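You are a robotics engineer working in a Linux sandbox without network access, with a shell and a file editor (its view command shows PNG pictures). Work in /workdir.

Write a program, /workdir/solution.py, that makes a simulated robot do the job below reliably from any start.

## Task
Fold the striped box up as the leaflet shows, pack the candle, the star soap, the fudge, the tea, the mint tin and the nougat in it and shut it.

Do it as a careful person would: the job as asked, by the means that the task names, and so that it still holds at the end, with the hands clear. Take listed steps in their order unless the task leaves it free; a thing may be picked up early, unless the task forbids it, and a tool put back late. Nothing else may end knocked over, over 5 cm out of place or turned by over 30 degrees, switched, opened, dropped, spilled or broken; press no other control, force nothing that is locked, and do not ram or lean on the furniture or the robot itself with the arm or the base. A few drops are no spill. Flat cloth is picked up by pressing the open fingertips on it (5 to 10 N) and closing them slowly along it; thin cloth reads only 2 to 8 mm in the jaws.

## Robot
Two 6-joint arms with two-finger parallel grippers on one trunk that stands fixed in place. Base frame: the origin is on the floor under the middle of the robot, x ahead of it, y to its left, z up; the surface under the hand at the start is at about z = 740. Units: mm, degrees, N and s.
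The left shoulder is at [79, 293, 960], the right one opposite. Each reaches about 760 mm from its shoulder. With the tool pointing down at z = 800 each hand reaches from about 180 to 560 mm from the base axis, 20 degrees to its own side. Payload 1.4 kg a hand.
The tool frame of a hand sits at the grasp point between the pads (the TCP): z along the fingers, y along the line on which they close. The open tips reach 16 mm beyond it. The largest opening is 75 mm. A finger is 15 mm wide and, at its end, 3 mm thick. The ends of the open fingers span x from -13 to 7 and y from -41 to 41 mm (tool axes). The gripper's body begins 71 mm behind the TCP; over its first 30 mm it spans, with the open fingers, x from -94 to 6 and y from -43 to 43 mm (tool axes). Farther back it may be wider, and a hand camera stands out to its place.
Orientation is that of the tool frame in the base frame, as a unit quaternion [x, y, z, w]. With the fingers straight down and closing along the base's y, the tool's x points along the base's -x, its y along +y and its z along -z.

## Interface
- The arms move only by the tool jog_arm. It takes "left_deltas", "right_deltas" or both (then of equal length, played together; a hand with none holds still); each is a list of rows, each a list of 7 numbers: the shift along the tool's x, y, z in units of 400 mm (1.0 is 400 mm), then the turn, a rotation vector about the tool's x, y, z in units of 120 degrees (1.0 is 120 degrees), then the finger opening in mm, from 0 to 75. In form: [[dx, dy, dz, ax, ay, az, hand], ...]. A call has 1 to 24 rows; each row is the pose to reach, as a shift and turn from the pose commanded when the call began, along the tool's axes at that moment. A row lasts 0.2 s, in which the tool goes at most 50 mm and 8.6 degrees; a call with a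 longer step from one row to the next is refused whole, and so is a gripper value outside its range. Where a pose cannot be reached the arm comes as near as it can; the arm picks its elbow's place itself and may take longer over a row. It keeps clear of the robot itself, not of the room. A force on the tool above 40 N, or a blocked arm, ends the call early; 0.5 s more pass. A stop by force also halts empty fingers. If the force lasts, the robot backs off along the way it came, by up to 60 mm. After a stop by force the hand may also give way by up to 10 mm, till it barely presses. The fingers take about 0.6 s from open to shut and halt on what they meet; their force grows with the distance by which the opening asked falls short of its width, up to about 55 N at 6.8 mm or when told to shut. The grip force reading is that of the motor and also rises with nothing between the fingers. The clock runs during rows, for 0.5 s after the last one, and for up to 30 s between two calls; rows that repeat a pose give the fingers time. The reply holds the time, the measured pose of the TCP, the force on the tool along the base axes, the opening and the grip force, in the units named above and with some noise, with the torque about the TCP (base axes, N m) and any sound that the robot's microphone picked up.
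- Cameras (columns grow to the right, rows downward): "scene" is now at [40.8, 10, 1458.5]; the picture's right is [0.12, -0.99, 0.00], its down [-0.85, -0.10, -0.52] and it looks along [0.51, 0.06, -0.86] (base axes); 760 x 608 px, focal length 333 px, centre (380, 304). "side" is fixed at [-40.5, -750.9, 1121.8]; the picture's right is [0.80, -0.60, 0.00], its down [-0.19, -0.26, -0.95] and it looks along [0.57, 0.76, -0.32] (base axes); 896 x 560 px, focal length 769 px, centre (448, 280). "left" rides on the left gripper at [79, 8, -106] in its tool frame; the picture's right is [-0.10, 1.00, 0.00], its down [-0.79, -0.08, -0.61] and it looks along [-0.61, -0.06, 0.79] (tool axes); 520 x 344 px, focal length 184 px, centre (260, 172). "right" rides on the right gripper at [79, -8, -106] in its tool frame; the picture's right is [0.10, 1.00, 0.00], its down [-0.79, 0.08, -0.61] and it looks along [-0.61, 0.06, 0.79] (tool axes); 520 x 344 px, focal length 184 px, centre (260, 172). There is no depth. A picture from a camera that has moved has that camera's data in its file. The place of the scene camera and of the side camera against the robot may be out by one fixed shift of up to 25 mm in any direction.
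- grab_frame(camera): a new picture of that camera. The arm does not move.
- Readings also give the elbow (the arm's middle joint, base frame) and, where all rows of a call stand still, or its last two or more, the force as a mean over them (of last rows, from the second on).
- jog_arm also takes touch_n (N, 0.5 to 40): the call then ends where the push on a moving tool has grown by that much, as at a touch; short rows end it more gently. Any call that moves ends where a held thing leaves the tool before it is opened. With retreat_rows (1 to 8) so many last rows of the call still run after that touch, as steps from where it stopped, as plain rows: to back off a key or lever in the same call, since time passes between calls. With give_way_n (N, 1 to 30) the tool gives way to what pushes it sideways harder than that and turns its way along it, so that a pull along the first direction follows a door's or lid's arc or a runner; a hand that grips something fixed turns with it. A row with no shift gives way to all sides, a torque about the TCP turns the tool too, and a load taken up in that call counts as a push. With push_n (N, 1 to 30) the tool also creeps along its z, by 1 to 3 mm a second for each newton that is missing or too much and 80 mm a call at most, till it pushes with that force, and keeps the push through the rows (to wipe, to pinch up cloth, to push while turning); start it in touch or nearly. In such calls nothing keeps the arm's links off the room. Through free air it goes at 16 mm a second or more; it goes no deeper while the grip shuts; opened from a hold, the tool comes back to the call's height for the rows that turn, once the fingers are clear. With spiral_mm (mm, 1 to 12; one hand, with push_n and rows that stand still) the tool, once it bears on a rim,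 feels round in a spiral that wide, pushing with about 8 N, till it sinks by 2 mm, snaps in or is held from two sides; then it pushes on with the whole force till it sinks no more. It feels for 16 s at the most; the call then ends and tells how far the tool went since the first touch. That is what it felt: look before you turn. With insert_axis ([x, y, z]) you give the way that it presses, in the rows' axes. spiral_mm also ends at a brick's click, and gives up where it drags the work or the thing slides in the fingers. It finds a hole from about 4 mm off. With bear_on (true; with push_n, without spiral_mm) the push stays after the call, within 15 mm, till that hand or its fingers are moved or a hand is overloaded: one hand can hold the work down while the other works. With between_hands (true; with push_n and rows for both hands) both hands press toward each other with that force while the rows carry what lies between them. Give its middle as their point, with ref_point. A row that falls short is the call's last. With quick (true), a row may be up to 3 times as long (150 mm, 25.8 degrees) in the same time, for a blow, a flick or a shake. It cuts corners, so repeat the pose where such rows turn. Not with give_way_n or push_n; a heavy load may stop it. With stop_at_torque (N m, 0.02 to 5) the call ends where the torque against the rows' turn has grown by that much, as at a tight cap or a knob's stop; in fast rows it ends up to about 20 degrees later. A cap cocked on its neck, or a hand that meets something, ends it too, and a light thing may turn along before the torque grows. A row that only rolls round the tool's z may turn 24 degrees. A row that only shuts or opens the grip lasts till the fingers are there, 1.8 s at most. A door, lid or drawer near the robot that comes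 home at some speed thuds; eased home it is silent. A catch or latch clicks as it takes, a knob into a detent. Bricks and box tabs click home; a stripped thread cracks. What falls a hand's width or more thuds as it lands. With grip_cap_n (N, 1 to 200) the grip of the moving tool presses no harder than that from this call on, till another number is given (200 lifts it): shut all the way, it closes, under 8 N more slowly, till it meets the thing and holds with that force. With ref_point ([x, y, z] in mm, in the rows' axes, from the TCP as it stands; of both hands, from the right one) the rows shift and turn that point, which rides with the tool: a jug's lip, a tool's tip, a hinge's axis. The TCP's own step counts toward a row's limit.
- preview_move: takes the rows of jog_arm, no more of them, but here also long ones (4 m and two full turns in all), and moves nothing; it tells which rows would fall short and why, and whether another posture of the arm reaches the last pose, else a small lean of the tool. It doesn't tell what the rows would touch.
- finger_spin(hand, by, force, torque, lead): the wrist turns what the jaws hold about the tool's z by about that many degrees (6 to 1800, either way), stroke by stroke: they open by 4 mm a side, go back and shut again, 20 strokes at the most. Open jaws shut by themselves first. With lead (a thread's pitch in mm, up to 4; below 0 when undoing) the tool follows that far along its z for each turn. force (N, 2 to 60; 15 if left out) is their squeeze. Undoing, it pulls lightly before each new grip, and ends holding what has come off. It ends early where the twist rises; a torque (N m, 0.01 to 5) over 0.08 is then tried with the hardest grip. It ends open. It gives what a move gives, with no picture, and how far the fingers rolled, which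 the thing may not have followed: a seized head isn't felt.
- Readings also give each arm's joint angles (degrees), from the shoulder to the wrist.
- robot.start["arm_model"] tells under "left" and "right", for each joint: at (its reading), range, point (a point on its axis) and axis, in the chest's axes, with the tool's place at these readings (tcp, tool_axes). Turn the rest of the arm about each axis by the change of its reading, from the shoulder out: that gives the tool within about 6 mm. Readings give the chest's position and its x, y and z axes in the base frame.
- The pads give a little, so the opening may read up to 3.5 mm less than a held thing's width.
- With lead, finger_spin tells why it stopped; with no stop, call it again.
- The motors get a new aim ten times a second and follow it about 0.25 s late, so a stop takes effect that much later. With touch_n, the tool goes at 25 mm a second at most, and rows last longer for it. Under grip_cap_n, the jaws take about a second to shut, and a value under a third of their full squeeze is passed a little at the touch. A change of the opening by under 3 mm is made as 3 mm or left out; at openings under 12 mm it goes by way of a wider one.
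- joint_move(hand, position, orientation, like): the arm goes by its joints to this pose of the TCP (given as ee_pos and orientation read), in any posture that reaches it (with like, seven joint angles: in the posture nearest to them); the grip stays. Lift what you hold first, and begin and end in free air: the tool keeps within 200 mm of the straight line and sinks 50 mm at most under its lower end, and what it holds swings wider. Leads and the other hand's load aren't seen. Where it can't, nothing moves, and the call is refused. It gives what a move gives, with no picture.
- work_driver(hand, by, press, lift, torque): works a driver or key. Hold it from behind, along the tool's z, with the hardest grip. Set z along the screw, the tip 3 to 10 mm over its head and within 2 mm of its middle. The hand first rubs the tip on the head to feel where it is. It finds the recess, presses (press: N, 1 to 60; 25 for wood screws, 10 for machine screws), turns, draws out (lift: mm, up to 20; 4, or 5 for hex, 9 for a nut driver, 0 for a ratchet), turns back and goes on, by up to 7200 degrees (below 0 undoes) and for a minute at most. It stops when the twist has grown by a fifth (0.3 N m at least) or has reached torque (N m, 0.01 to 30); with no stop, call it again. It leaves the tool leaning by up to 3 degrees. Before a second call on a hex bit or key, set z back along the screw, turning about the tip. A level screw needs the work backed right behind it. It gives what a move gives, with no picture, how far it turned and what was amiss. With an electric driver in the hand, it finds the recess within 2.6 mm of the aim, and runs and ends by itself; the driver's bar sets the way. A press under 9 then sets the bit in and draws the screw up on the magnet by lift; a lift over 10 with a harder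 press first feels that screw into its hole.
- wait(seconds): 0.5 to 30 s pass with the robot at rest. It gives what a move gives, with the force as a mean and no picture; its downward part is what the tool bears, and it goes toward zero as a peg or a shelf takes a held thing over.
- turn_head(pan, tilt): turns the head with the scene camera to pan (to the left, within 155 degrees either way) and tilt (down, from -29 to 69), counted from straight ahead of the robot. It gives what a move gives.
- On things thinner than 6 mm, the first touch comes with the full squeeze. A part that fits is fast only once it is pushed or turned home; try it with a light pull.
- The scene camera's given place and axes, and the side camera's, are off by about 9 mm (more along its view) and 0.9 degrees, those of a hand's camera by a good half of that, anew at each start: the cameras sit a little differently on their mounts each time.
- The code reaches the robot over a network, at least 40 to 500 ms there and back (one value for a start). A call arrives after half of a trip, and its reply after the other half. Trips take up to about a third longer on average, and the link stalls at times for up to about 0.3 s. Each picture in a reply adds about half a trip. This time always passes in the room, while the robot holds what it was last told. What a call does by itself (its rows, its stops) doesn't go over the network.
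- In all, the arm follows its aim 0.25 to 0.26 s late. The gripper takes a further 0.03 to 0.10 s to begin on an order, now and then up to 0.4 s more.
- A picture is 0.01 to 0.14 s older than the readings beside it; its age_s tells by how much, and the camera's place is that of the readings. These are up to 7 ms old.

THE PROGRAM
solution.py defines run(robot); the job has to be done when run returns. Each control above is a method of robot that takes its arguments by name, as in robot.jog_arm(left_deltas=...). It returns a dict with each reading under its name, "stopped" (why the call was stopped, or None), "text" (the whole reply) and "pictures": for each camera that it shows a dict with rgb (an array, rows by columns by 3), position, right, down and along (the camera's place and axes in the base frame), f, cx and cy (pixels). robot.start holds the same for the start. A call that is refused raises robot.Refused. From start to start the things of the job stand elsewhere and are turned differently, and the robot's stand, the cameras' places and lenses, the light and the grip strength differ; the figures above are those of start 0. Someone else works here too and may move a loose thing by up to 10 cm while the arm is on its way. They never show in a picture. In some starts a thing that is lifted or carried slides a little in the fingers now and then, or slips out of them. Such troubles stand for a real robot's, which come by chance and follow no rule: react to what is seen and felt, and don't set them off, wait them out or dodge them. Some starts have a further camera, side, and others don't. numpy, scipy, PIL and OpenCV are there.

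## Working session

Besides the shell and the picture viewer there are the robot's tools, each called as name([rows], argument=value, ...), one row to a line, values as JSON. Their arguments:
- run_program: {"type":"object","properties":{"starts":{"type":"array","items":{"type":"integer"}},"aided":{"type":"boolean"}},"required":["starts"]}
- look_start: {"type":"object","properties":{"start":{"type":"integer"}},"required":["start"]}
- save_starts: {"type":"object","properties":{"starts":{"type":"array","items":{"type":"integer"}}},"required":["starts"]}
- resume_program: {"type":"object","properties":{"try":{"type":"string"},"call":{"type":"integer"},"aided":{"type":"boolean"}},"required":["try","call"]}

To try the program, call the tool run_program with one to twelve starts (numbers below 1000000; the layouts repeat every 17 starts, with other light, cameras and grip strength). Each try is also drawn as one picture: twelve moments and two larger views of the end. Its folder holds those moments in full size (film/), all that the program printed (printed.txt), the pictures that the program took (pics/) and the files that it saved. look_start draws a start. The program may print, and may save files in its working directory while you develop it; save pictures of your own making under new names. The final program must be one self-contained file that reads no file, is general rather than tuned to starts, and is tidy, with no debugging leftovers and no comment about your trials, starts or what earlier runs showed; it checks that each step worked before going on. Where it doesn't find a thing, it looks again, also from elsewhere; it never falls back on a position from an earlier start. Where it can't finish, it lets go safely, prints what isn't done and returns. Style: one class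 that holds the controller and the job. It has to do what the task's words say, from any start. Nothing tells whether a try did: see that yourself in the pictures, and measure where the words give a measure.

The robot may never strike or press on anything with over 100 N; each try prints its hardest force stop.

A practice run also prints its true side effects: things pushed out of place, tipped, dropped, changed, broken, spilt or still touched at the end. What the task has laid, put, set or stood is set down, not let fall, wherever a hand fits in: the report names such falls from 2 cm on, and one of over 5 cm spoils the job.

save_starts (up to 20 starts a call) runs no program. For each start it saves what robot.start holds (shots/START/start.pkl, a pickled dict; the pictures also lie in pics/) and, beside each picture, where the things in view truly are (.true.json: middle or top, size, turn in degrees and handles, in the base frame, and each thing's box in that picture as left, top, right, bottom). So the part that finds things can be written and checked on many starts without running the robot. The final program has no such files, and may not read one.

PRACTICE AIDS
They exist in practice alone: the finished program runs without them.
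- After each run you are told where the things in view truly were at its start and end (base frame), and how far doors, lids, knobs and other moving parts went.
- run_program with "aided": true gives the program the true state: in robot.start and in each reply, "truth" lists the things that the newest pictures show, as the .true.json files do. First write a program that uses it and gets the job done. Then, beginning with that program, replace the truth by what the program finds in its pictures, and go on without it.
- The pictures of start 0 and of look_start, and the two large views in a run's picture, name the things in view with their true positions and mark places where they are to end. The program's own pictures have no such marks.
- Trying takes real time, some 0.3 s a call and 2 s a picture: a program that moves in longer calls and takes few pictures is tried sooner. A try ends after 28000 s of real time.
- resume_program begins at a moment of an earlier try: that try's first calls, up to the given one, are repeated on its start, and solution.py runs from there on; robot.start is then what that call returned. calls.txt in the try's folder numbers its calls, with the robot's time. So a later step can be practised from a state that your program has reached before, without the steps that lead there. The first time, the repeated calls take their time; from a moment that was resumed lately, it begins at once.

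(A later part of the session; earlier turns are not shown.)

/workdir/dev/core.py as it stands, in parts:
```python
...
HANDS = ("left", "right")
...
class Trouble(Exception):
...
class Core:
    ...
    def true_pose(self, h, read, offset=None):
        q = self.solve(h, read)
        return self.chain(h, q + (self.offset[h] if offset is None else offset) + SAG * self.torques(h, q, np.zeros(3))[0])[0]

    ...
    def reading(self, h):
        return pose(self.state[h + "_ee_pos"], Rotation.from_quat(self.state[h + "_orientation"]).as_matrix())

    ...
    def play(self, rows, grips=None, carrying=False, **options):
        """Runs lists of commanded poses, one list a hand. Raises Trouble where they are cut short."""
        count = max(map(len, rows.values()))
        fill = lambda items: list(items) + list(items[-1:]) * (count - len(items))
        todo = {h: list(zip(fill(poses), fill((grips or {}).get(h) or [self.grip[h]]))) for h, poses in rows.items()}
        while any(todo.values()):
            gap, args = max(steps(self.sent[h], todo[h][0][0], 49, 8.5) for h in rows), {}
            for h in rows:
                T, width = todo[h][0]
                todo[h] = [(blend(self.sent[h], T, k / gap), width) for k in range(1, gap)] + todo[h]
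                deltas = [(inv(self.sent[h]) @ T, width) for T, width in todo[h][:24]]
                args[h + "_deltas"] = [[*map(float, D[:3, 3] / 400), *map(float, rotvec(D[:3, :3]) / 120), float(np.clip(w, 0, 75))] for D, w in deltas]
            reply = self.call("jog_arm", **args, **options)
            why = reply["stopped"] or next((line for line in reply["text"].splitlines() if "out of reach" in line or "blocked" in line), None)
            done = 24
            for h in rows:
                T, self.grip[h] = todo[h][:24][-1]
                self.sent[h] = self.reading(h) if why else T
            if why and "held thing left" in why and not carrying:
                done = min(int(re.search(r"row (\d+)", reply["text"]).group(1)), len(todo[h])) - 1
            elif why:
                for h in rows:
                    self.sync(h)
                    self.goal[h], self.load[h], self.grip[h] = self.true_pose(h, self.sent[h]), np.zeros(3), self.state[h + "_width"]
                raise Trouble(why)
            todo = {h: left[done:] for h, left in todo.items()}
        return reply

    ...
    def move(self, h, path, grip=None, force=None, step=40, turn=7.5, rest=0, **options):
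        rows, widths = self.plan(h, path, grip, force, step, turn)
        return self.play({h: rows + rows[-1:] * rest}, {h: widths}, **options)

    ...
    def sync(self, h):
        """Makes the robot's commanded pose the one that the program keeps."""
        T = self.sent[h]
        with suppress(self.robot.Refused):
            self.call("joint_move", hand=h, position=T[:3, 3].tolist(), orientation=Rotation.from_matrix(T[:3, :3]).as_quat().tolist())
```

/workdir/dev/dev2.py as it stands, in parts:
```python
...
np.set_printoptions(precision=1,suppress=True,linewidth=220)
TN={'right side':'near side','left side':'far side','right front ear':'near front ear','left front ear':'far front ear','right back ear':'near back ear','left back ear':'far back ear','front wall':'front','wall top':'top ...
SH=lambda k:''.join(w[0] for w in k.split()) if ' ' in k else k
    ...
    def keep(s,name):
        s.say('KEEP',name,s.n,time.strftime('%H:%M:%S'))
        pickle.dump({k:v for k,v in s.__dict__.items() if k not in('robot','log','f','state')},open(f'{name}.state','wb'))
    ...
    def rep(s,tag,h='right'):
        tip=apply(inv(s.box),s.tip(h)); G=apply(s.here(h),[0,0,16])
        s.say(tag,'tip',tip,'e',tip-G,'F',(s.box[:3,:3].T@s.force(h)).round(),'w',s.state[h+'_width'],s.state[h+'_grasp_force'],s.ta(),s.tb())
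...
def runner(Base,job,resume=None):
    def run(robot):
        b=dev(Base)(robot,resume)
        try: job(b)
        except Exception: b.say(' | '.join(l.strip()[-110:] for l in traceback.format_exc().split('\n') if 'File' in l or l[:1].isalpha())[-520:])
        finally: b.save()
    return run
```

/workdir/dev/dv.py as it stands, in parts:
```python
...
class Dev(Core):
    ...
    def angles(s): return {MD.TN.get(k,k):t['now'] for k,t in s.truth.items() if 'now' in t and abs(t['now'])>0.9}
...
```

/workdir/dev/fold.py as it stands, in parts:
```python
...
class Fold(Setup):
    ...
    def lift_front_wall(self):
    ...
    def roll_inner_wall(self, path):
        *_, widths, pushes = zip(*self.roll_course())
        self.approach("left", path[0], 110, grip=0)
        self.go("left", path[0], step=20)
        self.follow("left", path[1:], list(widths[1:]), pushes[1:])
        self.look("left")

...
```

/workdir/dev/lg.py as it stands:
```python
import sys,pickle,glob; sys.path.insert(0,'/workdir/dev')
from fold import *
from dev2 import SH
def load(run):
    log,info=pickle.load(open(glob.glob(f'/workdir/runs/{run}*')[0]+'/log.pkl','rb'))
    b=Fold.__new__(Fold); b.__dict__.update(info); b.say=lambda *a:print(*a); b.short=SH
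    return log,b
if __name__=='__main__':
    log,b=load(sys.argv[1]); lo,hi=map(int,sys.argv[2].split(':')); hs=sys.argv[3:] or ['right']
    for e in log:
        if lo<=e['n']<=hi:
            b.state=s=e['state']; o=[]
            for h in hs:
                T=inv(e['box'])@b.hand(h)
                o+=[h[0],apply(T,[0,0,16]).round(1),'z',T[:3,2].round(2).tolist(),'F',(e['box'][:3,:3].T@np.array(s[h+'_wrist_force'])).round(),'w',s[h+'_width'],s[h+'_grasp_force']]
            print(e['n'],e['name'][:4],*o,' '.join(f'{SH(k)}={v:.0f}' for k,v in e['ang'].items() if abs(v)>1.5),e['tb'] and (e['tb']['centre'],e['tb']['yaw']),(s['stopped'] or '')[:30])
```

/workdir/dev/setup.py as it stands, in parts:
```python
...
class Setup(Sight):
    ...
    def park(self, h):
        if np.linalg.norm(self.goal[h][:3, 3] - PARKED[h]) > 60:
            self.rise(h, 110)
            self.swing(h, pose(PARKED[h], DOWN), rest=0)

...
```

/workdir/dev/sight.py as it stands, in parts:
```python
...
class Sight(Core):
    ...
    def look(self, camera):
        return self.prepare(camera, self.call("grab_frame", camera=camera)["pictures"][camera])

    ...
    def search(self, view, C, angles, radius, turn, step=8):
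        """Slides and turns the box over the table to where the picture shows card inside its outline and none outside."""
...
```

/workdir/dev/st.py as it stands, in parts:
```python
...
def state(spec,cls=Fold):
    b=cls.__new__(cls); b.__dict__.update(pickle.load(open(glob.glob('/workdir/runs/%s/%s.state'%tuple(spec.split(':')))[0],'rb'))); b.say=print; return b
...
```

```bash
cd /workdir; for s in 12 3 7 11; do echo == $s; grep -v "held thing" runs/042_start$s/log.txt | cut -c1-175 | sed 's/tip \[.*\] e/e/' ; done
```

```text
== 12
0 0s KEEP 0 0 10:25:17
19 53s bring [ 332.5 -250.2  740. ] 171.7 [ 384. -256.  740.] 207.0 43.8387
56 171s KEEP a 56 10:28:13
60 183s   see right 0.98 133 [-0.6 -1.3  0.4] -0.0 fs 0>-1~2(0)
66 194s    # ['stopped in row 14 (right hand): the force on the tool passed its limit at 40 N (the readings are from after the stop); the commanded pose is now the
71 201s   see right 0.99 128 [11.   1.   0.4] 1.0 fs 11>18~3(20)
76 212s stroke 18 None e [ 3.3 -0.8 -6.3] F [-5.  1. 14.] w 48.2 0.1 fs=58 [370 -192 0 y173 t0]
79 216s   see right 1.00 132 [11.7 -4.7  0.7] 1.0 fs 30>26~2(27)
84 226s stroke 26 None e [ 3.6 -0.9 -6.6] F [-4.  3. 18.] w 43.6 0.1 fs=88 [367 -192 0 y174 t0]
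87 230s   see right 1.00 130 [ 2.1 -0.1  0.4] 0.2 fs 38>43~2(42)
93 241s stroke 43 130 e [ 0.9  0.8 -0.3] F [ 3.  1. 18.] w 23.8 0.1 fs=130 [369 -192 0 y174 t0]
96 246s   see right 0.96 109 [-1.2 -0.5  0.1] 0.1 fs 70>66~2(68)
96 246s bring [ 347.6 -249.   740. ] 173.4 [ 344. -248.  740.] 207.0 37.245
99 255s pinched e [4.  1.8 1.1] F [0. 0. 1.] w 1.4 31.4 fs=90 [362 -191 0 y173 t0]
104 260s   see right 0.96 68 [9.1 1.  0.5] 0.5
106 262s   see right 0.98 66 [ 0.4 -2.3 -0. ] 0.1 fs 67>67~2(68)
113 274s    # ['stopped in row 5 (right hand): the force on the tool passed its limit at 40 N (the readings are from after the stop); the commanded pose is now the 
118 280s   see right 0.93 68 [34.   7.9 -0.1] 5.2 fs 84>72~2(68)
126 296s stroke 72 152 e [-0.4 -3.3 -1.9] F [ 0.  0. 13.] w 25.2 0.0 ffe=-15 fs=145 fbe=-15 [314 -199 0 y-174 t0]
129 301s   see right 0.95 57 [ 8.9 -2.7  0.1] -0.5 fs 84>72~10(81)
136 315s stroke 72 152 e [ 4.5 -1.  -3.8] F [ 4. -0. 15.] w 24.1 0.0 ffe=-8 fs=142 fbe=-8 [295 -208 0 y-171 t0]
139 320s   see right 0.95 61 [10.6  5.5 -0. ] 2.8 fs 84>82~2(82)
139 320s bring [ 289.9 -262.3  740. ] -171.9 [ 288. -264.  740.] 207.0 109.67044
142 328s pinched e [ 5.4 -0.8 -5.5] F [0. 0. 1.] w 1.4 25.5 fs=89 [289 -209 0 y-171 t0]
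147 333s   see right 0.82 43 [5.9 3.1 0.4] 0.6
149 336s   see right 1.00 61 [ 1.2 -3.4  0.1] 0.3 fs 81>81~4(82)
156 350s stroke 81 162 e [ 2.3 -2.8 -3.1] F [ 2.  1. 14.] w 19.8 2.9 ffe=-27 fs=149 fbe=-27 [278 -216 0 y-176 t0]
159 355s   see right 1.00 63 [18.2  4.5 -0. ] 2.6 fs 90>85~2(86)
159 355s bring [ 266.5 -270.4  740. ] -176.5 [ 288. -272.  740.] 207.0 125.13302
162 363s pinched e [ 7.2 -0.1 -7.3] F [0. 0. 1.] w 1.4 26.4 ffe=-7 fs=88 fbe=-7 [268 -216 0 y-176 t0]
167 368s   see right 0.81 91 [ 7.1 -0.5 -0. ] 0.7
169 371s   see right 0.97 58 [ 1.2 -1.   0. ] -0.3 fs 85>85~4(86)
178 388s stroke 85 167 e [ 1.6 -4.3 -1.8] F [-2.  1.  9.] w 17.3 4.8 ffe=-45 fs=158 fbe=-46 [291 -215 0 y-179 t0]
181 393s   see right 0.98 58 [ 5.  -2.2 -0.1] 0.8 fs 94>91~1(92)
181 393s bring [ 276.1 -269.6  740. ] -178.7 [ 368. -272.  740.] 207.0 105.07802
184 401s pinched e [ 4.6 -0.6 -7.3] F [-1. -0.  2.] w 1.4 25.3 ffe=-22 fs=88 fbe=-22 [282 -216 0 y-178 t0]
189 408s   see right 0.85 109 [24.8  0.3 -0.6] 0.8
189 408s bring [ 344.  -273.5  740. ] -179.2 [ 368. -272.  740.] 207.0 60.270298
192 416s pinched e [  6.6  -2.5 -11.4] F [0. 0. 1.] w 1.1 38.9 ffe=-22 fs=88 fbe=-22 [349 -217 0 y-178 t0]
197 421s   see right 0.84 147 [14.9 -2.  -0.1] 1.2
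197 421s bring [ 354.3 -271.7  740. ] -178.8 [ 368. -272.  740.] 207.0 53.6766
200 429s pinched e [  6.5  -0.7 -12.4] F [-0.  0.  1.] w 1.4 24.6 ffe=-22 fs=88 fbe=-22 [359 -216 0 y-178 t0]
205 434s   see right 0.85 148 [13.8 -0.8 -0.1] 1.0
205 434s bring [ 355.3 -272.7  740. ] -179.0 [ 368. -272.  740.] 207.0 55.2987
208 442s pinched e [  5.6  -1.  -14.5] F [ 0. -0.  1.] w 1.4 25.5 ffe=-22 fs=88 fbe=-22 [361 -216 0 y-178 t0]
213 448s   see right 0.87 151 [ 8.6 -3.9  0.1] 1.5
215 451s   see right 0.83 103 [-1.4 -0.8  0.6] -0.3 ns 0>-1~2(0)
218 455s    # ['stopped in row 2 (right hand): the force on the tool passed its limit at 44 N (the readings are from after the stop); the commanded pose is now the 
223 460s   see right 0.85 112 [-0.6  1.6  0.3] -0.0 ns 11>-1~3(0)
230 472s stroke -1 None e [-0.3 -0.  -4.5] F [ 7.  1. 11.] w 54.7 0.0 ns=7 ffe=-22 fs=88 fbe=-22 [375 -213 0 y-178 t0]
233 476s   see right 0.84 111 [0.3 0.1 0.3] -0.1 ns 11>4~3(7)
240 490s stroke 4 None e [ 1.2 -0.7 -3.9] F [ 7.  2. 10.] w 54.4 0.0 ns=12 ffe=-22 fs=88 fbe=-22 [377 -213 0 y-179 t0]
243 494s   see right 0.84 111 [-2.6 -0.1  0.3] 0.0 ns 16>11~3(12)
249 505s stroke 11 None e [-1.1 -2.1 -4.9] F [ 5.  2. 11.] w 49.7 3.2 ns=51 ffe=-22 fs=88 fbe=-22 [387 -214 0 y-180 t0]
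252 509s   see right 0.83 106 [-10.1   0.6   0.2] -1.2 ns 23>21~3(22)
258 520s stroke 21 None e [ 0.9 -1.4 -4.5] F [ 7.  2. 11.] w 47.2 0.5 ns=65 ffe=-22 fs=88 fbe=-22 [396 -215 0 y180 t0]
261 525s   see right 0.84 105 [-10.1   0.2   0.3] -0.7 ns 33>31~3(30)
268 538s stroke 31 130 e [ 2.1 -1.1 -0.9] F [ 6. -0.  8.] w 18.0 0.1 ns=115 ffe=-22 fs=88 fbe=-22 [407 -216 0 y179 t0]
271 543s   see right 0.90 95 [-9.1  1.   0.4] -0.9 ns 70>63~2(58)
278 558s stroke 63 152 e [ 2.9 -2.  -0.3] F [ 3. -0.  8.] w 22.0 1.9 nfe=-9 ns=142 ffe=-21 fs=88 nbe=-9 fbe=-22 [406 -216 0 y179 t0]
281 562s   see right 0.89 89 [ 0.1 -0.5 -0.1] 0.5 ns 84>79~2(77)
289 578s stroke 79 162 e [ 0.6 -3.  -1.9] F [-0. -1. 14.] w 19.4 0.3 nfe=-58 ns=157 ffe=-21 fs=88 nbe=-58 fbe=-22 [410 -216 0 y179 t0]
292 583s   see right 0.84 87 [-2.9 -0.6  0. ] -0.6 ns 90>91~1(88)
292 583s KEEP c 292 10:34:01
294 588s   see right 0.68 105 [-1.  -0.9 -0.2] 0.1 inner 0>0~2(-0)
301 601s stroke 0 None e [-0.1  0.2 -5.3] F [ 2. -5. 19.] w 54.0 7.3 top=7 inner=43 nfe=-26 ns=88 ffe=-21 fs=88 nbe=-26 fbe=-22 [410 -219 0 y178 t0]
304 605s   see right 0.64 87 [-0.6  3.5  0. ] -0.4 inner 12>22~3(17)
309 616s stroke 22 None e [ 3.5  5.9 -6.2] F [-1.  3. 30.] w 45.0 0.0 top=10 inner=85 nfe=-26 ns=88 ffe=-21 fs=88 nbe=-26 fbe=-22 [410 -219 0 y178 t
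312 620s   see right 0.70 109 [ 0.1 -0.3  0.1] -0.1 inner 34>46~2(42)
312 620s KEEP d 312 10:34:33
317 633s pinched e [4.4 1.1 1.1] F [-0. -0.  0.] w 1.8 14.7 top=2 inner=51 nfe=-26 ns=88 ffe=-21 fs=88 nbe=-26 fbe=-22 [410 -219 0 y178 t0]
320 642s pinched e [ 0.2  0.9 -3.2] F [ 0. -0.  1.] w 1.4 25.2 top=2 inner=51 nfe=-2 ns=88 ffe=-21 fs=88 nbe=-26 fbe=-22 [409 -219 0 y178 t0]
323 655s twisted e [ 0.2  0.5 -2.1] F [-2. -1. -1.] w 1.4 22.3 front=-2 top=2 inner=52 nfe=140 ns=89 ffe=-21 fs=88 nbe=-26 fbe=-22 [407 -220 1 y177 t1]
328 663s   see right 0.77 133 [-0.3  2.4 -0.3] -0.6 nfe 84>84~15(80) ns 91>92~8(89)
336 683s pinched e [ 3.  -2.9 -1.9] F [-0.  0.  1.] w 1.4 15.1 inner=42 nfe=80 ns=88 ffe=-21 fs=88 nbe=-26 fbe=-22 [406 -222 0 y177 t0]
339 693s pinched e [ 1.1 -1.3 -0.2] F [-1. -0.  2.] w 1.4 25.9 inner=42 nfe=80 ns=87 ffe=-2 fs=89 nbe=-26 fbe=-22 [407 -222 0 y177 t0]
342 706s twisted e [ 3.   1.4 -0.2] F [1. 1. 1.] w 1.4 25.7 inner=41 nfe=80 ns=87 ffe=142 fs=90 nbe=-26 fbe=-22 [409 -221 0 y178 t0]
347 713s   see right 0.81 93 [ 0.1 -2.3 -0.2] -0.1 ffe 84>99~15(81) fs 88>91~1(90)
350 719s KEEP e 350 10:36:37
350 719s bring [ 392.7 -278.9  740. ] 177.2 [ 368. -256.  740.] 207.0 74.49
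352 723s    # ['stopped in row 7 (left hand): the force on the tool passed its limit at 43 N (the readings are from after the stop) (hand on the other arm); the com
353 724s 41, in run | File "solution.py", line 10, in job | File "/workdir/dev/fold.py", line 167, in lift_front_wall | File "/workdir/dev/setup.py", line 276, in bring | File
== 3
0 0s KEEP 0 0 10:25:18
20 51s bring [ 445.9 -252.7  740. ] 26.0 [ 384. -256.  740.] 273.0 31.1358
54 154s cal skipped right 1.0 42
57 162s KEEP a 57 10:28:03
60 168s   see right 0.99 123 [-0.4 -2.8  0.4] 0.0 ns 0>-1~2(0)
66 178s stroke -1 None e [-2.6 -1.5 -7.4] F [ 4.  2. 18.] w 52.2 4.0 ns=49 [423 -310 0 y26 t0]
69 182s   see right 1.00 123 [-3.5 -0.8  0.6] -0.3 ns 11>18~3(20)
74 191s stroke 18 None e [-2.7 -1.9 -7. ] F [ 4.  1. 16.] w 48.2 0.0 ns=60 [413 -314 0 y26 t0]
77 196s   see right 1.00 119 [-11.5  -0.7   0.5] -1.0 ns 30>27~3(28)
82 204s stroke 27 None e [-9.2  2.1 -8.2] F [-5.  1. 27.] w 43.2 0.2 ns=100 [412 -314 0 y25 t0]
85 208s   see right 1.00 121 [0.3 0.7 0.6] -0.1 ns 39>42~2(42)
91 219s stroke 42 130 e [-2.1  0.2 -1.1] F [-4. -0. 19.] w 22.3 0.0 ns=132 [413 -313 0 y25 t0]
94 223s   see right 0.98 103 [3.  0.2 0.8] -0.1 ns 70>69~2(67)
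94 223s bring [ 396.5 -262.4  740. ] 25.1 [ 408. -264.  740.] 273.0 57.300003
97 231s pinched e [-6.7  2.1  3.5] F [-1.  1.  2.] w 1.1 28.1 ns=88 [406 -316 0 y25 t0]
103 244s   see right 1.00 126 [-3.3 -4.5  0.2] -2.1
105 245s   see right 0.99 109 [ 0.2 -1.5  0.4] 0.0 ns 70>71~2(67)
112 259s stroke 71 152 e [ 4.8 -0.7  0.4] F [ 1. -1.  8.] w 24.1 1.1 nbe=-8 ns=142 nfe=-8 [405 -203 0 y178 t0]
115 263s   see right 0.96 106 [1.3 0.5 0.1] 0.3 ns 84>81~2(78)
125 277s   see right 0.87 101 [-12.9  -1.1   0.4] -1.8 ns 90>80~2(78)
129 286s   see right 0.97 110 [-2.5  2.8  0.3] -0.2 ns 94>78~2(78)
139 301s   see right 0.97 108 [-13.1   0.3   0.5] -1.2 ns 97>78~2(78)
139 301s bring [ 432.9 -266.1  740. ] 175.1 [ 416. -264.  740.] 273.0 31.515
143 314s pinched e [-0.3 -0.   0.7] F [-0. -0.  0.] w 1.4 23.7 ns=89 [433 -205 0 y175 t0]
148 318s   see right 0.93 111 [-6.8 -3.7 -0.1] -0.5
151 326s   see right 0.96 111 [-3.5  3.9  0.3] 0.0 ns 79>78~2(78)
161 340s   see right 0.96 109 [-11.6  -0.1   0.5] -1.2 ns 97>77~2(78)
161 340s bring [ 436.2 -265.4  740. ] 178.4 [ 416. -264.  740.] 273.0 37.245
165 353s pinched e [-0.5 -0.7  1.2] F [-0.  0.  2.] w 1.4 28.0 ns=90 [432 -204 0 y179 t0]
170 358s   see right 0.90 114 [-7.4 -3.5  0.1] -0.0
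173 365s   see right 0.95 109 [-3.4  3.1  0.4] -0.1 ns 79>78~2(78)
183 378s   see right 0.96 109 [-11.5   0.2   0.4] -0.9 ns 97>77~2(78)
183 378s bring [ 437.3 -264.3  740. ] 179.0 [ 416. -264.  740.] 273.0 37.245
187 391s pinched e [-1.9  1.6  1.6] F [1. 0. 2.] w 1.4 26.4 ns=89 [434 -203 0 y179 t0]
192 396s   see right 0.91 109 [-8.2 -3.4 -0. ] 0.2
195 403s   see right 0.96 109 [-3.   2.9  0.3] 0.2 ns 80>78~2(78)
205 417s   see right 0.95 106 [-11.1   0.    0.4] -0.7 ns 97>78~2(78)
205 417s bring [ 437.8 -263.4  740. ] 179.7 [ 416. -264.  740.] 273.0 40.11
209 430s pinched e [-0.9  1.1  1.4] F [0. 0. 1.] w 1.4 26.6 ns=90 [433 -202 0 y180 t0]
214 435s   see right 0.93 112 [-8.  -3.8 -0. ] 0.2
217 442s   see right 0.95 109 [-3.2  3.6  0.3] 0.1 ns 79>78~2(78)
227 456s   see right 0.96 109 [-13.1   0.1   0.5] -1.1 ns 97>77~2(78)
227 456s bring [ 439.4 -263.9  740. ] 179.2 [ 416. -264.  740.] 273.0 37.245
231 469s pinched e [-2.3  0.3  0.9] F [0. 0. 1.] w 1.4 26.5 ns=89 [437 -202 0 y179 t0]
236 474s   see right 0.88 117 [-3.5 -4.3  0. ] 0.1
239 481s   see right 0.96 108 [-2.6  3.9  0.2] 0.1 ns 79>78~2(78)
248 493s   see right 0.97 109 [-13.2   0.5   0.5] -1.0 ns 97>78~2(78)
248 493s bring [ 434.4 -264.2  740. ] 179.2 [ 416. -264.  740.] 273.0 40.11
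252 506s pinched e [-3.   1.3  1.1] F [ 0. -0.  1.] w 1.4 26.9 ns=89 [432 -202 0 y179 t0]
257 511s   see right 0.92 107 [-9.6 -3.5  0.1] 0.0
260 518s   see right 0.96 110 [-2.9  3.4  0.3] 0.1 ns 80>78~2(78)
270 532s   see right 0.97 109 [-13.3   0.1   0.4] -1.1 ns 97>78~2(78)
270 532s Traceback (most recent call last): | File "/workdir/dev/dev2.py", line 41, in run | File "solution.py", line 7, in job | File "/workdir/dev/fold.py", line 101, in rai
== 7
0 0s KEEP 0 0 10:25:15
20 50s bring [ 393.1 -311.   740. ] 139.5 [ 400. -304.  740.] 261.0 20.5395
58 165s KEEP a 58 10:28:05
61 176s   see right 1.00 127 [-0.2 -1.6 -0.2] -0.1 fs 0>-2~2(0)
67 186s stroke -2 None e [ 5.2  2.1 -7.9] F [ 2.  1. 24.] w 53.7 0.1 fs=12 [446 -243 0 y143 t0]
70 190s   see right 1.00 128 [ 1.8 -1.7  0.2] 0.5 fs 10>10~3(12)
75 198s    # ['stopped in row 13 (right hand): the force on the tool passed its limit at 40 N (the readings are from after the stop); the commanded pose is now the
80 204s   see right 1.00 125 [ 4.   3.4 -0.3] 0.1 fs 22>22~3(22)
85 212s stroke 22 None e [ 0.4  0.2 -6.2] F [-5.  2. 18.] w 45.3 6.0 fs=70 [437 -237 0 y144 t0]
88 216s   see right 1.00 125 [10.5 -2.8  0.1] 1.0 fs 34>35~2(33)
88 216s bring [ 384.6 -299.1  740. ] 141.1 [ 400. -312.  740.] 261.0 0.0
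100 234s   see right 1.00 128 [-1.7 -0.  -0.2] -0.4 fs 35>35~2(33)
106 244s stroke 35 130 e [ 2.6  1.2 -1.2] F [ 3. -1. 18.] w 18.9 0.0 fs=131 [446 -246 0 y144 t0]
109 248s   see right 0.97 112 [-0.2 -1.4  0.5] 0.3 fs 70>67~2(66)
109 248s bring [ 395.5 -310.5  740. ] 141.0 [ 392. -328.  740.] 261.0 19.2966
112 257s pinched e [4.1 2.3 2.3] F [1. 1. 1.] w 1.1 34.7 fs=89 [440 -243 0 y144 t0]
117 264s   see right 1.00 73 [ 7.5 -2.8  0.5] 1.7
119 266s   see right 0.96 67 [-0.2 -2.  -0. ] -0.1 fs 68>69~2(66)
127 280s stroke 69 152 e [ 3.1 -2.6 -2.1] F [-3.  0.  8.] w 23.3 2.6 fbe=-17 fs=146 ffe=-17 [397 -253 0 y-176 t0]
130 285s   see right 1.00 61 [1.3 0.1 0. ] 0.2 fs 84>81~2(80)
137 298s stroke 81 162 e [ 3.  -1.3 -2.4] F [ 2. -0. 15.] w 19.6 2.3 fbe=-18 fs=146 ffe=-18 [377 -258 0 y-174 t0]
140 303s   see right 0.97 64 [18.6  1.8 -0.1] 1.8 fs 90>87~2(83)
142 306s    # ['stopped in row 5 (right hand): the force on the tool passed its limit at 40 N (the readings are from after the stop); the commanded pose is now the 
147 311s   see right 1.00 67 [1.  1.7 0. ] -0.5 fs 94>85~2(83)
154 324s stroke 85 172 e [-6.1 -3.2  5.6] F [-1.  1. 10.] w 12.1 4.3 fbe=-29 fs=154 ffe=-29 [376 -258 0 y-174 t0]
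157 328s   see right 1.00 67 [ 1.3 -1.8  0. ] 0.1 fs 97>90~2(88)
157 328s bring [ 365.7 -328.7  740. ] -176.8 [ 424. -328.  740.] 261.0 27.512402
160 336s pinched e [1.  0.6 0.9] F [1. 0. 1.] w 1.5 25.3 fbe=-9 fs=90 ffe=-9 [375 -259 0 y-174 t0]
165 342s   see right 0.86 142 [-2.6  3.5  1.3] 1.0
167 345s   see right 0.96 118 [ 2.9 -1.6  0.6] -0.3 ns 0>-1~2(0)
175 357s stroke -1 None e [ 0.7 -1.3 -5.3] F [ 6.  2. 12.] w 54.6 0.1 ns=6 fbe=-9 fs=88 ffe=-9 [436 -255 0 y-176 t0]
178 361s   see right 0.98 125 [1.7 1.7 0.3] -0.0 ns 11>5~3(6)
185 372s stroke 5 None e [ 2.2 -1.7 -4.4] F [ 6.  1. 12.] w 51.9 0.0 ns=13 fbe=-9 fs=88 ffe=-9 [438 -255 0 y-177 t0]
188 376s   see right 1.00 123 [-1.9  0.9  0.2] -0.2 ns 17>13~3(13)
194 386s stroke 13 None e [ 1.6 -2.8 -4.4] F [ 6.  2. 13.] w 49.5 3.9 ns=56 fbe=-9 fs=87 ffe=-9 [444 -255 0 y-177 t0]
197 390s   see right 0.97 118 [-6.7 -0.1  0.1] -0.7 ns 25>25~3(24)
203 400s stroke 25 None e [ 3.1 -2.4 -4.6] F [ 7.  0. 12.] w 44.0 3.4 ns=70 fbe=-9 fs=87 ffe=-9 [453 -255 0 y-178 t0]
206 403s   see right 1.00 120 [-8.9 -0.9  0.3] -0.7 ns 37>31~3(30)
213 415s stroke 31 130 e [-1.1 -1.2 -2.1] F [14.  2. 17.] w 17.4 0.2 ns=124 fbe=-9 fs=86 ffe=-9 [456 -256 0 y-178 t0]
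216 419s   see right 0.97 100 [-3.5 -2.1  0.4] -1.1 ns 70>67~2(62)
226 432s   see right 0.89 103 [-17.1  -0.4   0.3] -1.8 ns 84>64~2(62)
226 432s bring [ 456.  -335.2  740. ] 176.2 [ 432. -336.  740.] 261.0 29.8929
229 440s pinched e [-10.6  -0.1   4.2] F [ 0. -0.  4.] w 1.3 22.5 ns=85 fbe=-9 fs=86 ffe=-9 [490 -257 0 y178 t0]
234 445s   see right 0.86 101 [-27.5  -3.    0.3] -0.2
234 445s bring [ 459.3 -333.3  740. ] 179.8 [ 432. -336.  740.] 261.0 29.8929
237 452s pinched e [-10.8   0.4   3.8] F [ 0. -0.  4.] w 1.1 58.3 ns=87 fbe=-9 fs=86 ffe=-9 [488 -254 0 y-178 t0]
242 457s   see right 0.93 108 [-22.6  -0.9   0.2] -0.4
242 457s bring [ 454.2 -335.8  740. ] 179.6 [ 432. -336.  740.] 261.0 29.8929
245 464s pinched e [-12.6   0.6   4.9] F [-1. -0.  5.] w 1.3 24.6 ns=85 fbe=-9 fs=86 ffe=-9 [487 -258 0 y-178 t0]
250 469s   see right 0.96 107 [-27.9   1.3   0.4] -0.8
250 469s bring [ 459.  -338.6  740. ] 179.2 [ 432. -336.  740.] 261.0 32.7579
253 476s pinched e [-13.1   0.4   5.8] F [-0. -1.  5.] w 1.5 21.4 ns=84 fbe=-9 fs=86 ffe=-9 [494 -261 0 y-180 t0]
258 481s   see right 0.97 107 [-31.4   0.3   0.2] -0.4
258 481s bring [ 463. -337.  740.] 179.6 [ 432. -336.  740.] 261.0 34.0008
261 489s pinched e [-1.1  0.7  2. ] F [1. 0. 2.] w 3.7 25.1 ns=50 fbe=-9 fs=86 ffe=-9 [510 -261 0 y-178 t0]
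266 494s   see right 0.97 106 [-37.5   3.    0.7] -0.3
266 494s bring [ 469.3 -339.4  740. ] 179.7 [ 432. -336.  740.] 261.0 35.622902
269 501s pinched e [ 0.2 -0.3  0.4] F [0. 0. 1.] w 0.0 43.0 ns=47 fbe=-9 fs=86 ffe=-9 [487 -259 0 y-177 t0]
269 501s Traceback (most recent call last): | File "/workdir/dev/dev2.py", line 41, in run | File "solution.py", line 7, in job | File "/workdir/dev/fold.py", line 101, in rai
== 11
0 0s KEEP 0 0 10:25:16
20 52s bring [ 470.  -195.7  740. ] -148.9 [ 392. -256.  740.] 264.0 6.9729004
58 167s KEEP a 58 10:28:08
62 179s   see right 1.00 91 [-0.2 -3.3 -0.3] 0.2 fs 0>-2~2(0)
68 189s    # ['stopped in row 14 (right hand): the force on the tool passed its limit at 40 N (the readings are from after the stop); the commanded pose is now the
73 196s   see right 0.99 84 [ 4.6 -0.1 -0.5] 0.5 fs 10>16~3(18)
78 205s stroke 16 None e [ 7.3 -3.  -7.2] F [-5.  0. 13.] w 47.7 1.9 fs=62 [365 -208 0 y-149 t0]
81 209s   see right 0.99 76 [12.2  0.9 -0.6] 0.6 fs 28>28~3(28)
86 217s stroke 28 None e [ 7.4 -4.3 -6.8] F [-5.  0. 12.] w 41.8 0.0 fs=86 [357 -213 0 y-149 t0]
89 221s   see right 1.00 74 [ 8.5  0.7 -0.2] 0.6 fs 40>44~2(40)
95 232s stroke 44 130 e [ 1.2 -1.6 -0.5] F [ 2. -1. 10.] w 24.1 0.2 fs=127 [359 -212 0 y-149 t0]
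98 236s   see right 0.98 65 [-2.2  0.6  0.4] 0.1 fs 70>67~2(66)
98 236s bring [ 389.6 -257.9  740. ] -148.2 [ 392. -256.  740.] 264.0 87.192894
101 244s pinched e [9.1 1.7 2.8] F [ 1. -0.  2.] w 1.3 23.6 fs=87 [350 -219 0 y-148 t0]
106 250s   see right 0.99 75 [ 6.2 -2.4  0.3] 2.4
108 252s   see right 0.99 71 [ 0.3 -3.6  0. ] 0.3 fs 68>68~2(66)
115 266s stroke 68 152 e [ 0.7 -1.7 -1.2] F [-1.  0. 11.] w 22.9 1.9 ffe=-18 fs=146 fbe=-18 [387 -203 0 y-178 t0]
118 270s   see right 0.95 60 [3.4 0.  0. ] 0.1 fs 84>79~2(81)
125 284s stroke 79 162 e [ 3.5  0.3 -2.1] F [ 1.  0. 14.] w 20.8 1.2 ffe=-19 fs=146 fbe=-19 [367 -210 0 y-176 t0]
128 288s   see right 0.97 64 [16.   5.4 -0. ] 3.1 fs 90>88~2(84)
128 288s bring [ 372.3 -260.9  740. ] -174.2 [ 424. -264.  740.] 264.0 71.245804
131 296s pinched e [ 6.  -0.4 -7.6] F [ 1. -0.  1.] w 1.3 28.8 ffe=-4 fs=88 fbe=-4 [361 -212 0 y-174 t0]
136 302s   see right 0.94 159 [4.8 4.7 0.9] 1.2
138 305s   see right 0.94 116 [ 3.4 -2.8  0.7] -0.6 ns 0>-1~2(0)
145 317s stroke -1 None e [ 1.2  0.9 -6. ] F [-5. -3. 23.] w 52.5 0.2 ns=11 ffe=-4 fs=84 fbe=-4 [416 -215 0 y-180 t0]
148 321s   see right 0.96 117 [2.1 1.5 0.1] 0.1 ns 11>10~3(11)
148 321s bring [ 414.4 -270.1  740. ] -179.3 [ 424. -272.  740.] 264.0 68.76
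151 330s pinched e [ 5.1 -0.5 -8.6] F [-1. -1.  1.] w 1.5 28.1 ns=11 ffe=-4 fs=88 fbe=-4 [409 -214 0 y-179 t0]
156 335s   see right 0.95 121 [ 3.4 -3.   0.5] 1.2
158 338s   see right 0.94 116 [ 4.3 -1.7  0.6] -0.8 ns 11>10~2(11)
165 350s stroke 10 None e [ 1.7  0.8 -5.5] F [-0. -0. 11.] w 50.8 0.0 ns=26 ffe=-4 fs=84 fbe=-4 [420 -216 0 y180 t0]
168 354s   see right 0.94 117 [-3.6  0.7  0.3] -0.1 ns 22>26~3(26)
176 366s stroke 26 None e [-8.5 -2.8 -9.5] F [ 1. -2. 20.] w 42.8 0.1 ns=101 ffe=-4 fs=84 fbe=-4 [420 -216 0 y180 t0]
179 369s   see right 0.95 119 [2.  1.4 0.4] -0.0 ns 38>48~2(46)
186 381s stroke 48 130 e [-3.4 -2.8 -6.3] F [ 4. -0.  9.] w 23.9 0.0 ns=132 ffe=-4 fs=83 fbe=-4 [419 -216 0 y180 t0]
189 385s   see right 0.95 99 [ 1.9 -3.6  0.4] -0.2 ns 70>72~2(66)
194 392s    # ['stopped in row 2 (right hand): the force on the tool passed its limit at 40 N (the readings are from after the stop); the commanded pose is now the 
199 397s   see right 0.87 106 [-16.    9.1   0.3] -3.5 ns 90>58~2(50)
203 406s   see right 0.95 121 [-1.4  2.   0.2] 0.3 ns 84>56~3(50)
210 419s stroke 56 152 e [ 4.3  2.3 -0.9] F [ 5. -1.  9.] w 18.9 2.0 nfe=-7 ns=141 ffe=-4 nbe=-7 fs=83 fbe=-4 [433 -225 0 y177 t0]
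213 424s   see right 0.92 112 [ 0.4 -0.9  0.1] -0.1 ns 84>78~2(78)
222 436s   see right 0.93 113 [-14.5   0.    0.1] -1.0 ns 90>75~2(78)
222 436s bring [ 442.9 -281.8  740. ] 175.8 [ 424. -280.  740.] 264.0 81.4629
226 450s pinched e [-1.9 -0.6  0.9] F [0. 0. 1.] w 1.5 28.2 ns=90 ffe=-4 fs=83 fbe=-4 [452 -228 0 y175 t0]
231 455s   see right 0.85 110 [-9.3 -2.4  0.2] -0.4
234 462s   see right 0.95 117 [-0.8  1.4  0.3] -0.2 ns 76>77~2(78)
244 476s   see right 0.91 110 [-14.5  -0.1   0.5] -1.5 ns 94>76~2(78)
244 476s bring [ 446.4 -280.3  740. ] 177.9 [ 424. -280.  740.] 264.0 77.354996
248 489s pinched e [-1.1  0.1  0.6] F [1. 0. 1.] w 1.5 29.0 ns=90 ffe=-4 fs=82 fbe=-4 [452 -228 0 y177 t0]
253 494s   see right 0.87 111 [-10.4  -1.1   0.3] -0.3
256 501s   see right 0.93 114 [-1.2  2.9  0.3] -0.3 ns 76>77~2(78)
265 514s   see right 0.93 113 [-12.7   0.1   0.5] -1.3 ns 97>77~2(78)
265 514s bring [ 446.4 -283.1  740. ] 178.1 [ 424. -280.  740.] 264.0 77.354996
269 528s pinched e [-1.8 -0.4  0.8] F [1. 0. 1.] w 1.5 27.4 ns=90 ffe=-4 fs=82 fbe=-4 [452 -230 0 y177 t0]
274 532s   see right 0.88 111 [-10.    0.3   0.3] -0.7
277 540s   see right 0.97 119 [-1.4  1.5  0.3] -0.1 ns 77>77~2(78)
286 552s   see right 0.93 113 [-13.1  -0.3   0.6] -1.4 ns 97>77~2(78)
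286 552s bring [ 446.2 -283.3  740. ] 177.8 [ 424. -280.  740.] 264.0 80.22
290 566s pinched e [-1.2 -0.4  0.4] F [-0. -0.  2.] w 1.5 27.7 ns=90 ffe=-4 fs=82 fbe=-4 [452 -229 0 y177 t0]
295 571s   see right 0.86 109 [-11.4  -2.4   0.3] -0.8
298 578s   see right 0.94 116 [-1.3  2.8  0.2] -0.2 ns 77>77~2(78)
307 590s   see right 0.91 110 [-13.3  -0.6   0.4] -1.4 ns 97>77~2(78)
307 590s bring [ 447.5 -281.8  740. ] 177.6 [ 424. -280.  740.] 264.0 77.354996
311 604s pinched e [-2.  -0.6  0.3] F [1. 0. 1.] w 1.5 28.1 ns=90 ffe=-4 fs=82 fbe=-4 [454 -229 0 y177 t0]
316 609s   see right 0.89 114 [-10.9  -0.2   0.3] -0.7
319 616s   see right 0.93 114 [-0.6  0.8  0.2] 0.0 ns 77>78~2(78)
328 628s   see right 0.92 111 [-14.7   0.2   0.3] -1.4 ns 97>76~2(78)
328 628s bring [ 447.9 -282.6  740. ] 177.9 [ 424. -280.  740.] 264.0 77.354996
332 642s pinched e [-2.3 -0.6  0. ] F [0. 0. 1.] w 1.5 27.4 ns=90 ffe=-4 fs=82 fbe=-4 [454 -229 0 y177 t0]
337 647s   see right 0.84 108 [-9.8 -1.1  0.2] -0.3
340 655s   see right 0.93 114 [-0.8  1.7  0.3] -0.3 ns 76>77~2(78)
349 667s   see right 0.91 112 [-14.2   0.8   0.3] -1.7 ns 97>76~2(78)
349 667s Traceback (most recent call last): | File "/workdir/dev/dev2.py", line 41, in run | File "solution.py", line 7, in job | File "/workdir/dev/fold.py", line 101, in rai
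```

```bash
cd /workdir; for s in 12 3 7 11; do echo == $s; grep "held thing" runs/042_start$s/log.txt | cut -c1-50 | tr '\n' ';' ; done; cd dev; python3 lg.py 042_start12 127:147 | cut -c1-150; sed -n 140,147p ../runs/042_start12/calls.txt | cut -c1-200
```

```text
== 12
125 294s    # ['stopped in row 15 (right hand): th;177 386s    # ['stopped in row 15 (right hand): th;288 577s    # ['stopped in row 17 (right hand): th;== 3
== 7
126 278s    # ['stopped in row 13 (right hand): th;== 11
114 264s    # ['stopped in row 12 (right hand): th;164 349s    # ['stopped in row 14 (right hand): th;127 jog_ r [-77.5  -0.6   0.5] z [0.0, 0.0, -1.0] F [-2. -2. 20.] w 73.8 0.0 fs=81 ([314.0, -199.0, 741.0], -174.0) 
128 jog_ r [-13.9   1.8  77.5] z [0.04, 0.0, -1.0] F [-2. -1. -0.] w 74.2 0.1 fs=81 ([313.0, -200.0, 741.0], -174.0) 
129 grab r [-13.9   1.8  77.5] z [0.04, 0.0, -1.0] F [-2. -1. -0.] w 74.2 0.1 fs=81 ([313.0, -200.0, 741.0], -174.0) 
130 jog_ r [-69.2  -1.   56. ] z [0.04, 0.0, -1.0] F [2. 1. 0.] w 74.2 0.1 fs=81 ([313.0, -200.0, 741.0], -174.0) 
131 jog_ r [-70.1  -0.1   0.7] z [0.03, 0.01, -1.0] F [ 2. -1. 17.] w 74.2 0.0 fs=63 ([291.0, -209.0, 741.0], -171.0) 
132 jog_ r [-68.8   0.3  -0.5] z [0.04, 0.01, -1.0] F [-0. -2. 25.] w 74.2 0.1 fs=63 ([291.0, -209.0, 741.0], -171.0) 
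133 jog_ r [-69.7   0.1   0.3] z [0.04, 0.01, -1.0] F [-1. -3. 20.] w 74.2 0.1 fs=63 ([291.0, -209.0, 741.0], -171.0) 
134 jog_ r [-64.9   0.   -0.2] z [0.04, 0.0, -1.0] F [-3. -2. 20.] w 64.4 0.1 fs=64 ([292.0, -208.0, 741.0], -171.0) 
135 jog_ r [-60.5   1.    8.8] z [-0.27, 0.0, -0.96] F [ 1. -2. 29.] w 63.4 0.0 fs=80 ([292.0, -209.0, 741.0], -171.0) 
136 jog_ r [-45.1  -1.    9.8] z [-0.66, -0.02, -0.75] F [ 3. -1. 13.] w 24.1 0.0 ffe=-8 fs=142 fbe=-8 ([295.0, -208.0, 741.0], -171.0) 
137 jog_ r [-75.9  -0.2   1.2] z [0.01, 0.01, -1.0] F [-1. -2. 18.] w 73.4 0.0 fs=82 ([296.0, -208.0, 741.0], -171.0) 
138 jog_ r [-17.2   1.5  77.6] z [0.03, 0.0, -1.0] F [-2. -1. -0.] w 73.4 0.1 fs=82 ([296.0, -209.0, 741.0], -171.0) 
139 grab r [-17.2   1.5  77.6] z [0.03, 0.0, -1.0] F [-2. -1. -0.] w 73.4 0.1 fs=82 ([296.0, -209.0, 741.0], -171.0) 
140 jog_ r [-88.1   2.9  77.5] z [0.03, -0.01, -1.0] F [2. 2. 0.] w 49.7 0.0 fs=82 ([296.0, -209.0, 741.0], -171.0) 
141 jog_ r [-85.5   2.8  30.3] z [0.03, -0.01, -1.0] F [ 2. -0.  2.] w 49.7 0.0 fs=82 ([296.0, -209.0, 741.0], -171.0) 
142 jog_ r [-85.6   2.7  30.3] z [0.03, -0.01, -1.0] F [ 0. -0.  2.] w 1.4 25.5 fs=89 ([289.0, -209.0, 741.0], -171.0) 
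143 jog_ r [-91.6  17.   29.8] z [0.03, -0.01, -1.0] F [ 3. -1.  5.] w 1.4 25.8 fs=88 ([296.0, -209.0, 741.0], -179.0) 
144 jog_ r [-86.4   3.4  29.2] z [0.03, -0.0, -1.0] F [1. 0. 1.] w 20.5 0.0 fs=82 ([296.0, -209.0, 741.0], -179.0) 
145 jog_ r [-84.4   3.8  56.6] z [0.04, -0.0, -1.0] F [-0.  0. -3.] w 20.5 0.2 fs=82 ([296.0, -209.0, 741.0], -179.0) 
146 jog_ r [-86.1   3.4  91. ] z [0.04, -0.0, -1.0] F [-2. -1. -2.] w 20.5 0.0 fs=82 ([296.0, -209.0, 741.0], -179.0) 
147 grab r [-86.1   3.4  91. ] z [0.04, -0.0, -1.0] F [-2. -1. -2.] w 20.5 0.0 fs=82 ([296.0, -209.0, 741.0], -179.0) 
140 322.6 s jog_arm
141 324.3 s jog_arm
142 328.1 s jog_arm
143 329.6 s jog_arm
144 331.1 s jog_arm
145 332.3 s jog_arm
146 333.4 s jog_arm
147 333.7 s grab_frame
```

```bash
cd /workdir; python3 - <<'EOF_PY'
import re
s=open('dev/core.py').read()
old=s[s.index('            done = 24\n'):s.index('            todo = {h: left[done:]')]
new='''            for h in rows:
                T, self.grip[h] = todo[h][:24][-1]
                self.sent[h] = self.reading(h) if why else T
            for h in rows if why else ():
                self.sync(h)
            done = 24
            if why and "held thing left" in why and not carrying:
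                done = min(int(re.search(r"row (\\d+)", reply["text"]).group(1)), len(todo[h])) - 1
            elif why:
                for h in rows:
                    self.goal[h], self.load[h], self.grip[h] = self.true_pose(h, self.sent[h]), np.zeros(3), self.state[h + "_width"]
                raise Trouble(why)
'''
open('dev/core.py','w').write(s.replace(old,new))
EOF_PY
cat > solution.py <<'EOF_S'
import sys; sys.path.insert(0,'/workdir/dev')
from dev2 import *
from fold import *
def job(b):
    for h in HANDS: b.sync(h)
    b.angles['far front ear']=81
    b.park('right'); b.park('left')
    b.roll=b.lift_front_wall(); b.keep('f'); b.roll_inner_wall(b.roll); b.keep('g')
    b.move('left',b.goal['left'],grip=0,rest=5,grip_cap_n=30); b.look('left'); b.rep('squeezed','left')
    b.move('left',b.goal['left'],grip=0,rest=5,grip_cap_n=200); b.look('left'); b.look('scene'); b.rep('squeezed','left')
run=runner(Fold,job,'042_start12:e')
EOF_S
```

```text
(no output)
```

resume_program(try="042_start12", call=350, aided=true)

```text
start 12: the program ran to its end; ended at 808 s after 52 calls; force stops 3, the hardest at 44 N; side effects: treats is still touched; treats front is still touched; treats inner is still touched; picture: runs/043_start12/film.png
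truly, at the start (base frame, mm): striped box middle [349.0, -190.0, 741.0], turned 172.0 degrees; candle middle [415.0, 219.0, 759.0], turned 26.0 degrees; striped box inside top [349.0, -192.0, 742.0], turned 172.0 degrees; star soap middle [479.0, 247.0, 758.0], turned 13.0 degrees; fudge middle [444.0, 144.0, 758.0], turned 109.0 degrees; tea middle [509.0, 170.0, 759.0], turned 28.0 degrees; mint tin middle [474.0, 70.0, 758.0], turned 10.0 degrees; nougat middle [539.0, 96.0, 758.0], turned 116.0 degrees; striped box front wall middle [363.0, -96.0, 741.0], turned to -0.0 degrees (shut 90.0, open 0.0); striped box wall top middle [367.0, -68.0, 741.0], turned to -0.0 degrees (shut 90.0, open 0.0); striped box inner wall middle [371.0, -40.0, 741.0], turned to -0.0 degrees (shut 90.0, open 0.0); striped box right front ear middle [248.0, -78.0, 741.0], turned to -0.0 degrees (shut 90.0, open 0.0); striped box right side middle [233.0, -173.0, 741.0], turned to -0.0 degrees (shut 90.0, open 0.0); treats board middle [477.0, 157.0, 744.0], turned 22.0 degrees; striped box left front ear middle [479.0, -112.0, 741.0], turned to -0.0 degrees (shut 90.0, open 0.0); striped box left side middle [465.0, -207.0, 741.0], turned to -0.0 degrees (shut 90.0, open 0.0)
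truly, at the end (base frame, mm): striped box middle [384.0, -191.0, 742.0], turned 179.0 degrees; candle middle [415.0, 219.0, 759.0], turned 26.0 degrees; striped box inside top [384.0, -192.0, 743.0], turned 179.0 degrees; star soap middle [479.0, 247.0, 758.0], turned 13.0 degrees; fudge middle [444.0, 144.0, 758.0], turned 109.0 degrees; tea middle [509.0, 170.0, 759.0], turned 28.0 degrees; mint tin middle [474.0, 70.0, 758.0], turned 10.0 degrees; nougat middle [539.0, 96.0, 758.0], turned 116.0 degrees; striped box inner wall middle [386.0, -126.0, 772.0], turned to 126.6 degrees (shut 90.0, open 0.0); striped box front wall middle [386.0, -122.0, 769.0], turned to 90.5 degrees (shut 90.0, open 0.0); striped box wall top middle [386.0, -124.0, 796.0], turned to 52.8 degrees (shut 90.0, open 0.0); striped box right front ear middle [323.0, -123.0, 770.0], turned to 90.0 degrees (shut 90.0, open 0.0); striped box right side middle [293.0, -189.0, 768.0], turned to 88.0 degrees (shut 90.0, open 0.0); striped box back wall middle [383.0, -286.0, 741.0], turned to 0.8 degrees (shut 90.0, open 0.0); striped box left front ear middle [448.0, -125.0, 770.0], turned to 90.0 degrees (shut 90.0, open 0.0); striped box right back ear middle [279.0, -281.0, 766.0], turned to -25.4 degrees (shut 90.0, open 0.0)
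truly, parts that move: striped box front wall turns from 90 (shut) to 0 (open) degrees: -0 at the start, -2 to 90.6 on the way, 90.5 at the end; striped box wall top turns from 90 (shut) to 0 (open) degrees: -0 at the start, -0.5 to 52.9 on the way, 52.8 at the end; striped box inner wall turns from 90 (shut) to 0 (open) degrees: -0 at the start, -0.3 to 127.2 on the way, 126.6 at the end; striped box right front ear turns from 90 (shut) to 0 (open) degrees: -0 at the start, -57.5 to 140.2 on the way, 90 at the end; striped box right side turns from 90 (shut) to 0 (open) degrees: -0 at the start, -0 to 157.3 on the way, 88 at the end; striped box left front ear turns from 90 (shut) to 0 (open) degrees: -0 at the start, -45.4 to 141.7 on the way, 90 at the end; striped box left side turns from 90 (shut) to 0 (open) degrees: -0 at the start, -0 to 158.4 on the way, 84.6 at the end; striped box back wall turns from 90 (shut) to 0 (open) degrees: -0 at the start, -0.9 to 0.8 on the way, 0.8 at the end
```

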